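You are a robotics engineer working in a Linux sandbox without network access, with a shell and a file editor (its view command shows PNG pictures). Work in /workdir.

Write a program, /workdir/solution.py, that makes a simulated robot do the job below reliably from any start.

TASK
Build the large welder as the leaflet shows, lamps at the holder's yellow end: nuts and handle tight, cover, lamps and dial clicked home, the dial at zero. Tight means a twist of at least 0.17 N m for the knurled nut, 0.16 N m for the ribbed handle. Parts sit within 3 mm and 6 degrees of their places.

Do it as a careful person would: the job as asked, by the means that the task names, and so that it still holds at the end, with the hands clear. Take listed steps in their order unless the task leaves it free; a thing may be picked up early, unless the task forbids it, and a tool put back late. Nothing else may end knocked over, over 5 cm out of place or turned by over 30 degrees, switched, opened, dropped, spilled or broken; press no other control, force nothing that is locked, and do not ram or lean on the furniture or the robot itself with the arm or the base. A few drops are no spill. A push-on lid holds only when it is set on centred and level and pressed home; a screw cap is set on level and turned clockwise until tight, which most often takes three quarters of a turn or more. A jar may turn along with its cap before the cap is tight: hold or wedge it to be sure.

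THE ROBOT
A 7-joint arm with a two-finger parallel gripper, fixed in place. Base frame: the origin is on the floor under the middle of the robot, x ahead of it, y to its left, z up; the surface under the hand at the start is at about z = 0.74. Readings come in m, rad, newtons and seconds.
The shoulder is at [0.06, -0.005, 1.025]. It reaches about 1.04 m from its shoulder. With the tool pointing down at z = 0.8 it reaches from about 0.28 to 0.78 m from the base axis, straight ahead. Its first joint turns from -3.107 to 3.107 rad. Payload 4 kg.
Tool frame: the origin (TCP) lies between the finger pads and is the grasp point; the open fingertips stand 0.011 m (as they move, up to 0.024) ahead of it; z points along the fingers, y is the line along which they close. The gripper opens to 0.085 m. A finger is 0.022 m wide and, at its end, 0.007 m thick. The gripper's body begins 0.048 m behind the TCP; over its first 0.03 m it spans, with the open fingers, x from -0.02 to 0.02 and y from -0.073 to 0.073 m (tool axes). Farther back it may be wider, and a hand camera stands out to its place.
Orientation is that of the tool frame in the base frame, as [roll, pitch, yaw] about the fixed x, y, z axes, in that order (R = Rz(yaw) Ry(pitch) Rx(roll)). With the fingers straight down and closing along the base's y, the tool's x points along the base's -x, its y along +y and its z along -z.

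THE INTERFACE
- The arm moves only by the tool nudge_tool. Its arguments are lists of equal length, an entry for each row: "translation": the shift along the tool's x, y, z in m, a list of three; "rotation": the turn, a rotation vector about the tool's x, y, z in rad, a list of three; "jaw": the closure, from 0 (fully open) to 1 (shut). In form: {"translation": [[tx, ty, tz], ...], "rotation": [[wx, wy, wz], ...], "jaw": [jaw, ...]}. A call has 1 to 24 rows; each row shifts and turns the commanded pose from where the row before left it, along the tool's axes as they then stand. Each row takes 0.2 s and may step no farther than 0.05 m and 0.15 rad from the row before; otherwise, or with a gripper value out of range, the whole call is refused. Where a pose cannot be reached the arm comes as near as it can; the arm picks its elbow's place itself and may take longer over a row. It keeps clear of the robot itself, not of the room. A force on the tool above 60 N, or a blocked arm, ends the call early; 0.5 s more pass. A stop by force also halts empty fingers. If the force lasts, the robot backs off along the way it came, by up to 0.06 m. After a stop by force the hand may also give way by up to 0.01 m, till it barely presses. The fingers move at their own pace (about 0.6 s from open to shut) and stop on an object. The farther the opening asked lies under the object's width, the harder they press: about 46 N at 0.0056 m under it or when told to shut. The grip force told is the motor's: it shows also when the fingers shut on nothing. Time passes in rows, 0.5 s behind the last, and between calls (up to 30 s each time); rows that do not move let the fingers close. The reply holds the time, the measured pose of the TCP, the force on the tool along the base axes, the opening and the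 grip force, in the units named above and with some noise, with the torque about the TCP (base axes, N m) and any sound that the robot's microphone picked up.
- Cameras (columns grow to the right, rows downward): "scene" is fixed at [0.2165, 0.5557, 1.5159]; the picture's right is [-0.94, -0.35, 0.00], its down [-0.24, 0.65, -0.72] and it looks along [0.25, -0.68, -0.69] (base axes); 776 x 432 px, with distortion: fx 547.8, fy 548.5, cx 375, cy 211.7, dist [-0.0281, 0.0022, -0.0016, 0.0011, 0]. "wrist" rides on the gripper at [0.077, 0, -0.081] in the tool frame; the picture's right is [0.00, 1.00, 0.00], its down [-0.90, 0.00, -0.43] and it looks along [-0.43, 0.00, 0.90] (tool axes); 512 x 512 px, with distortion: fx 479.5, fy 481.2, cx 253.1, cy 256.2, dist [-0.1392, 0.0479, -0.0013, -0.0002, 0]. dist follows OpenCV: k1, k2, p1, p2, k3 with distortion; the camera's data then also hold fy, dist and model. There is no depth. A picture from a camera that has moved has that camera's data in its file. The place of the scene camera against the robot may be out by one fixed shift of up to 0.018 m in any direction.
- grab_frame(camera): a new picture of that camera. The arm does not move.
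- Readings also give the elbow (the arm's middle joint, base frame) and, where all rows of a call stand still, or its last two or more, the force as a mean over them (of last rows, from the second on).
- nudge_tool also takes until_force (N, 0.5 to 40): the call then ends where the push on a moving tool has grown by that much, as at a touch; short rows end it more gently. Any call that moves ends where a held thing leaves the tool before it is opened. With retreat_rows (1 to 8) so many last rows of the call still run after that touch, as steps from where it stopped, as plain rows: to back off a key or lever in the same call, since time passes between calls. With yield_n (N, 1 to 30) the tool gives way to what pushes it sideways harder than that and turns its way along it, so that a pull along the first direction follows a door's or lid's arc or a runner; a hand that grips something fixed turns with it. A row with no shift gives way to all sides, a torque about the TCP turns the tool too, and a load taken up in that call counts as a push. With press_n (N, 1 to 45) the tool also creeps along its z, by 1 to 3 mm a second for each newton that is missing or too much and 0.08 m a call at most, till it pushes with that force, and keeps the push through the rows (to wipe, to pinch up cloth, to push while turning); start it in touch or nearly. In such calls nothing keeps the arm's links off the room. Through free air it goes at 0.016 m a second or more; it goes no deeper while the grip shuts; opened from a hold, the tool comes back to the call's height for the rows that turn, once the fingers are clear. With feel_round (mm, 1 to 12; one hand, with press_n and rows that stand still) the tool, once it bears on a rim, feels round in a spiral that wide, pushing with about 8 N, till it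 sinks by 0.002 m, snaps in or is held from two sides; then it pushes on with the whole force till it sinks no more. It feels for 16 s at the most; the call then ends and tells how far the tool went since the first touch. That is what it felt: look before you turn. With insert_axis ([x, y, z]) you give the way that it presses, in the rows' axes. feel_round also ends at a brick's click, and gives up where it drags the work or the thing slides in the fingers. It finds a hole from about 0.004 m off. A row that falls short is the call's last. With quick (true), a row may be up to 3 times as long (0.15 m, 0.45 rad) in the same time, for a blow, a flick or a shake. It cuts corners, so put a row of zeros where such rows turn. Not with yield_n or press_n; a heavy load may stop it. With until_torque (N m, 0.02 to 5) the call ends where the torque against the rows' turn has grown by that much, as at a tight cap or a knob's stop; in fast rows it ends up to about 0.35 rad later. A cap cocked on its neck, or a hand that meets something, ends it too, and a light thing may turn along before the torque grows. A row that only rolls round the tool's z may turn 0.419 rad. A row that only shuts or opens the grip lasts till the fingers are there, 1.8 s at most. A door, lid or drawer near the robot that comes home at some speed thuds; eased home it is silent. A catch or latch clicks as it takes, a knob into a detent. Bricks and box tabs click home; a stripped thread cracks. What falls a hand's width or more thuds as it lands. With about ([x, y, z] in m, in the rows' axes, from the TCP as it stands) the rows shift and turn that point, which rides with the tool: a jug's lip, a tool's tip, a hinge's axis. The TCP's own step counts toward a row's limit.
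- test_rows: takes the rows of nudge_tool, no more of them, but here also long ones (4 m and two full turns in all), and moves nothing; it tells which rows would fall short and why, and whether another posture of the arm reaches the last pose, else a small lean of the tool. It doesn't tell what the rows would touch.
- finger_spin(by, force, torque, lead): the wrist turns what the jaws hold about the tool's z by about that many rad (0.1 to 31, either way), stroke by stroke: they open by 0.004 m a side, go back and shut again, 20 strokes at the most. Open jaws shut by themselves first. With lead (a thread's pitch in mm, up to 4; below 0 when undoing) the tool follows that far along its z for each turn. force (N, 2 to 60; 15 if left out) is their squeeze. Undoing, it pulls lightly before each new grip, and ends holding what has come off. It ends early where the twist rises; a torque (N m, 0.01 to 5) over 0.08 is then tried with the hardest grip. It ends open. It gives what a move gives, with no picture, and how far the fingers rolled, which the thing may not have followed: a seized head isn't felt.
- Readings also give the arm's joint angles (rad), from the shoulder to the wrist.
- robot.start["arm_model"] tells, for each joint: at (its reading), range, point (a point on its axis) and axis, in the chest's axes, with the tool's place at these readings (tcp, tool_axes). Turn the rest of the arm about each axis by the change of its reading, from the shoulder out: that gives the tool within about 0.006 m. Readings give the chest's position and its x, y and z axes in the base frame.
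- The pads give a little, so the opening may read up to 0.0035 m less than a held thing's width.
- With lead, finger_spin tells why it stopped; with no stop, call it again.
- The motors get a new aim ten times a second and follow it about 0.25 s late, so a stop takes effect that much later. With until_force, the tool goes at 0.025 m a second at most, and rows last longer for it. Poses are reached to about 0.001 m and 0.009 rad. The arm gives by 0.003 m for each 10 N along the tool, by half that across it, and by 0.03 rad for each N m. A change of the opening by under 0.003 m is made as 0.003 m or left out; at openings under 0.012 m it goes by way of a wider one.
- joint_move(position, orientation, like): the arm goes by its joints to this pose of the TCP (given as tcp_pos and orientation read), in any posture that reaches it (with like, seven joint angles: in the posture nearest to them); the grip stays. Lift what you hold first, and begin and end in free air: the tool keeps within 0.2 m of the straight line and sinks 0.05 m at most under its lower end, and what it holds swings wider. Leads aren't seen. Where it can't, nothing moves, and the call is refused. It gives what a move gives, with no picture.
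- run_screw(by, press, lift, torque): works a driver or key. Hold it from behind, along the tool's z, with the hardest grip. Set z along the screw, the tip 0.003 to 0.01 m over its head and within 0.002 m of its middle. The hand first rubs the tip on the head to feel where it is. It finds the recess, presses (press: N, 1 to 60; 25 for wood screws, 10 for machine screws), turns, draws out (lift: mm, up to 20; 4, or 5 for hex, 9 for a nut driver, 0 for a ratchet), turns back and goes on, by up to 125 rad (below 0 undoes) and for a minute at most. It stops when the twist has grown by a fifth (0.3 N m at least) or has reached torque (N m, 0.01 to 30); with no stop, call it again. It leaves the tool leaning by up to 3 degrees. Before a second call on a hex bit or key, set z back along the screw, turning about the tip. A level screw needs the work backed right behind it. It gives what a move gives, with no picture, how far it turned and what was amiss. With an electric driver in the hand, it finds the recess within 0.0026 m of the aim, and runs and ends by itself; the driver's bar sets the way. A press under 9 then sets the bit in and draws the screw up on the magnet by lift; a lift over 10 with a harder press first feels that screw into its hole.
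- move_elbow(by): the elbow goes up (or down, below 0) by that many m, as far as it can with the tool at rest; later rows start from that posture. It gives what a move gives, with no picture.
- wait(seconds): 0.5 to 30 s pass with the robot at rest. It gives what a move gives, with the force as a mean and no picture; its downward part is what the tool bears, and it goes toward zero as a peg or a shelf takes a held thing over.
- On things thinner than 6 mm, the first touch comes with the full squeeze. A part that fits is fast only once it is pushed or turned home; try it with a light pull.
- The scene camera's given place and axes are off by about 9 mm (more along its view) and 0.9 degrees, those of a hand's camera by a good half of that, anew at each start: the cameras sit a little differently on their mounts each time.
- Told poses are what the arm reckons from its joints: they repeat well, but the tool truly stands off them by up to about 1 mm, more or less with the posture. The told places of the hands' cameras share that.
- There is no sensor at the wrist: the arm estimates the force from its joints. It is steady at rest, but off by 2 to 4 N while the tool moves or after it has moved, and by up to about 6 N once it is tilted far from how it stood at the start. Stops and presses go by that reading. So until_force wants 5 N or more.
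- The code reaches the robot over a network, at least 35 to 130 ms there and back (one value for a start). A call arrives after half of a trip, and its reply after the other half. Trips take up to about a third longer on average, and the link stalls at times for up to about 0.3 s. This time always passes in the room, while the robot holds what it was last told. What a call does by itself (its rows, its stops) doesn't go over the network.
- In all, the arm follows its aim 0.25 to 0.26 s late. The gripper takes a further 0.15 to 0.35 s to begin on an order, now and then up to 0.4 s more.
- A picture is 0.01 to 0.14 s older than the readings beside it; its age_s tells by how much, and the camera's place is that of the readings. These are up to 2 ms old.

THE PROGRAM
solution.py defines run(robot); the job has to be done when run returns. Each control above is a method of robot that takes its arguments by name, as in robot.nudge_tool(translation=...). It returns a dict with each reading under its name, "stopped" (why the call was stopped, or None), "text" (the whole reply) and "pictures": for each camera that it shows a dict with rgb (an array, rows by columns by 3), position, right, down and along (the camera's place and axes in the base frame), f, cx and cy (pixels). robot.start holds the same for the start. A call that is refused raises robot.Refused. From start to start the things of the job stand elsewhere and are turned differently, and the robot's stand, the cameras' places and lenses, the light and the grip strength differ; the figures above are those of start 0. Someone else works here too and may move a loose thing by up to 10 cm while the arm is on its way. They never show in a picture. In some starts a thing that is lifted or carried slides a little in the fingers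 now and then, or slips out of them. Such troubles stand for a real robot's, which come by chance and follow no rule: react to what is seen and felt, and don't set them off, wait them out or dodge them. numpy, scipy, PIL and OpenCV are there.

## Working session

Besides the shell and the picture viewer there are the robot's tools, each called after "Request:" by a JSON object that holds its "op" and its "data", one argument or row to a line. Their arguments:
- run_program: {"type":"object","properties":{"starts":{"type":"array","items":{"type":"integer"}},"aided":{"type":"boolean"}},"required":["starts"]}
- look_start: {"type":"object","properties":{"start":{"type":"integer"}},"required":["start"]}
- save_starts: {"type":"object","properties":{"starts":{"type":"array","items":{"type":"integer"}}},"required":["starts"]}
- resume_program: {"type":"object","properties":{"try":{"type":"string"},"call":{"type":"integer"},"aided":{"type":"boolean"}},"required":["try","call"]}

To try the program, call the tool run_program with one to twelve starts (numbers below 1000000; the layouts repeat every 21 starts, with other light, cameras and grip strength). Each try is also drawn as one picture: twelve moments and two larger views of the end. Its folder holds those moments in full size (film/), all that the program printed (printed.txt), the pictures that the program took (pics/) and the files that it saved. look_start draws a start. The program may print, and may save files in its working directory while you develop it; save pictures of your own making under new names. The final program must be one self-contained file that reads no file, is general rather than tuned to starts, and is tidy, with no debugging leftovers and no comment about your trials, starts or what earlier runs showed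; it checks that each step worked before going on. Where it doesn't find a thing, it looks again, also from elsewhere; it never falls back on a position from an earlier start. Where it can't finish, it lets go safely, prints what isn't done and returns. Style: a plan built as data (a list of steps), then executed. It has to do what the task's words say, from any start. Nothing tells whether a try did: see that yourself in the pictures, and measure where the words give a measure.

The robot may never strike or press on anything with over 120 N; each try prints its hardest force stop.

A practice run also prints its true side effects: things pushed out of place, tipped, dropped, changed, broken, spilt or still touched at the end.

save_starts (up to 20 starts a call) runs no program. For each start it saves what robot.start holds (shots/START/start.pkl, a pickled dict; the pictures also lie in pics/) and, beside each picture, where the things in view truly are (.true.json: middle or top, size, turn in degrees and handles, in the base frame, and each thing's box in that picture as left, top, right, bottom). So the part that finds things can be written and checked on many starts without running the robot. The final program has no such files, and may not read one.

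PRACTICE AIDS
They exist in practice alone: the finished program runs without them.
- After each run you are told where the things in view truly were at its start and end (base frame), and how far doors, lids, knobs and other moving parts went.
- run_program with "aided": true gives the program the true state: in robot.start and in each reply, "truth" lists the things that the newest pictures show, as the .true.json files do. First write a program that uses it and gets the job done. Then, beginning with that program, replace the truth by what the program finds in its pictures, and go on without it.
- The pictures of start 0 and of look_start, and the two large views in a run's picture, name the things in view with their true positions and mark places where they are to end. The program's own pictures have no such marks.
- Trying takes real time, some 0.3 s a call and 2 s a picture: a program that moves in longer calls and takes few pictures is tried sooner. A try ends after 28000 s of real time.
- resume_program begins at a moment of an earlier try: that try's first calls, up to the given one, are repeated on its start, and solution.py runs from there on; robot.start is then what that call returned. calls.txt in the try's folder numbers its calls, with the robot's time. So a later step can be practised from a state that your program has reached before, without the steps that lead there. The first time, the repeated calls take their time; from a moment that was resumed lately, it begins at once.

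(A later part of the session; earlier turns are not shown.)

View /workdir/view/tip.png

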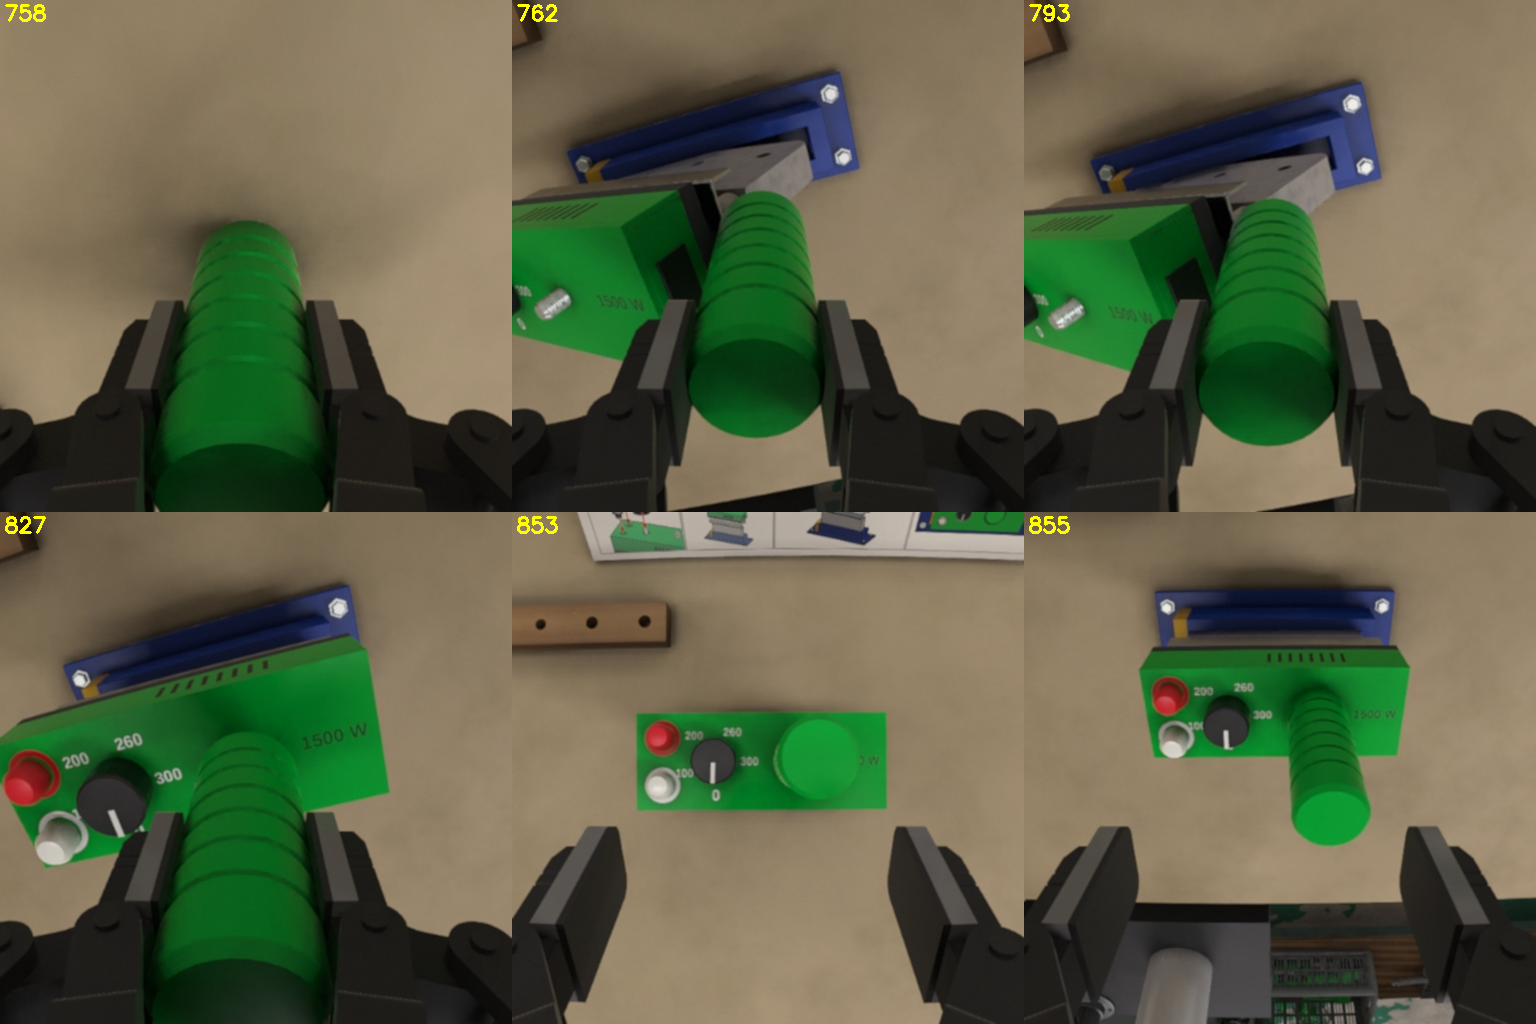

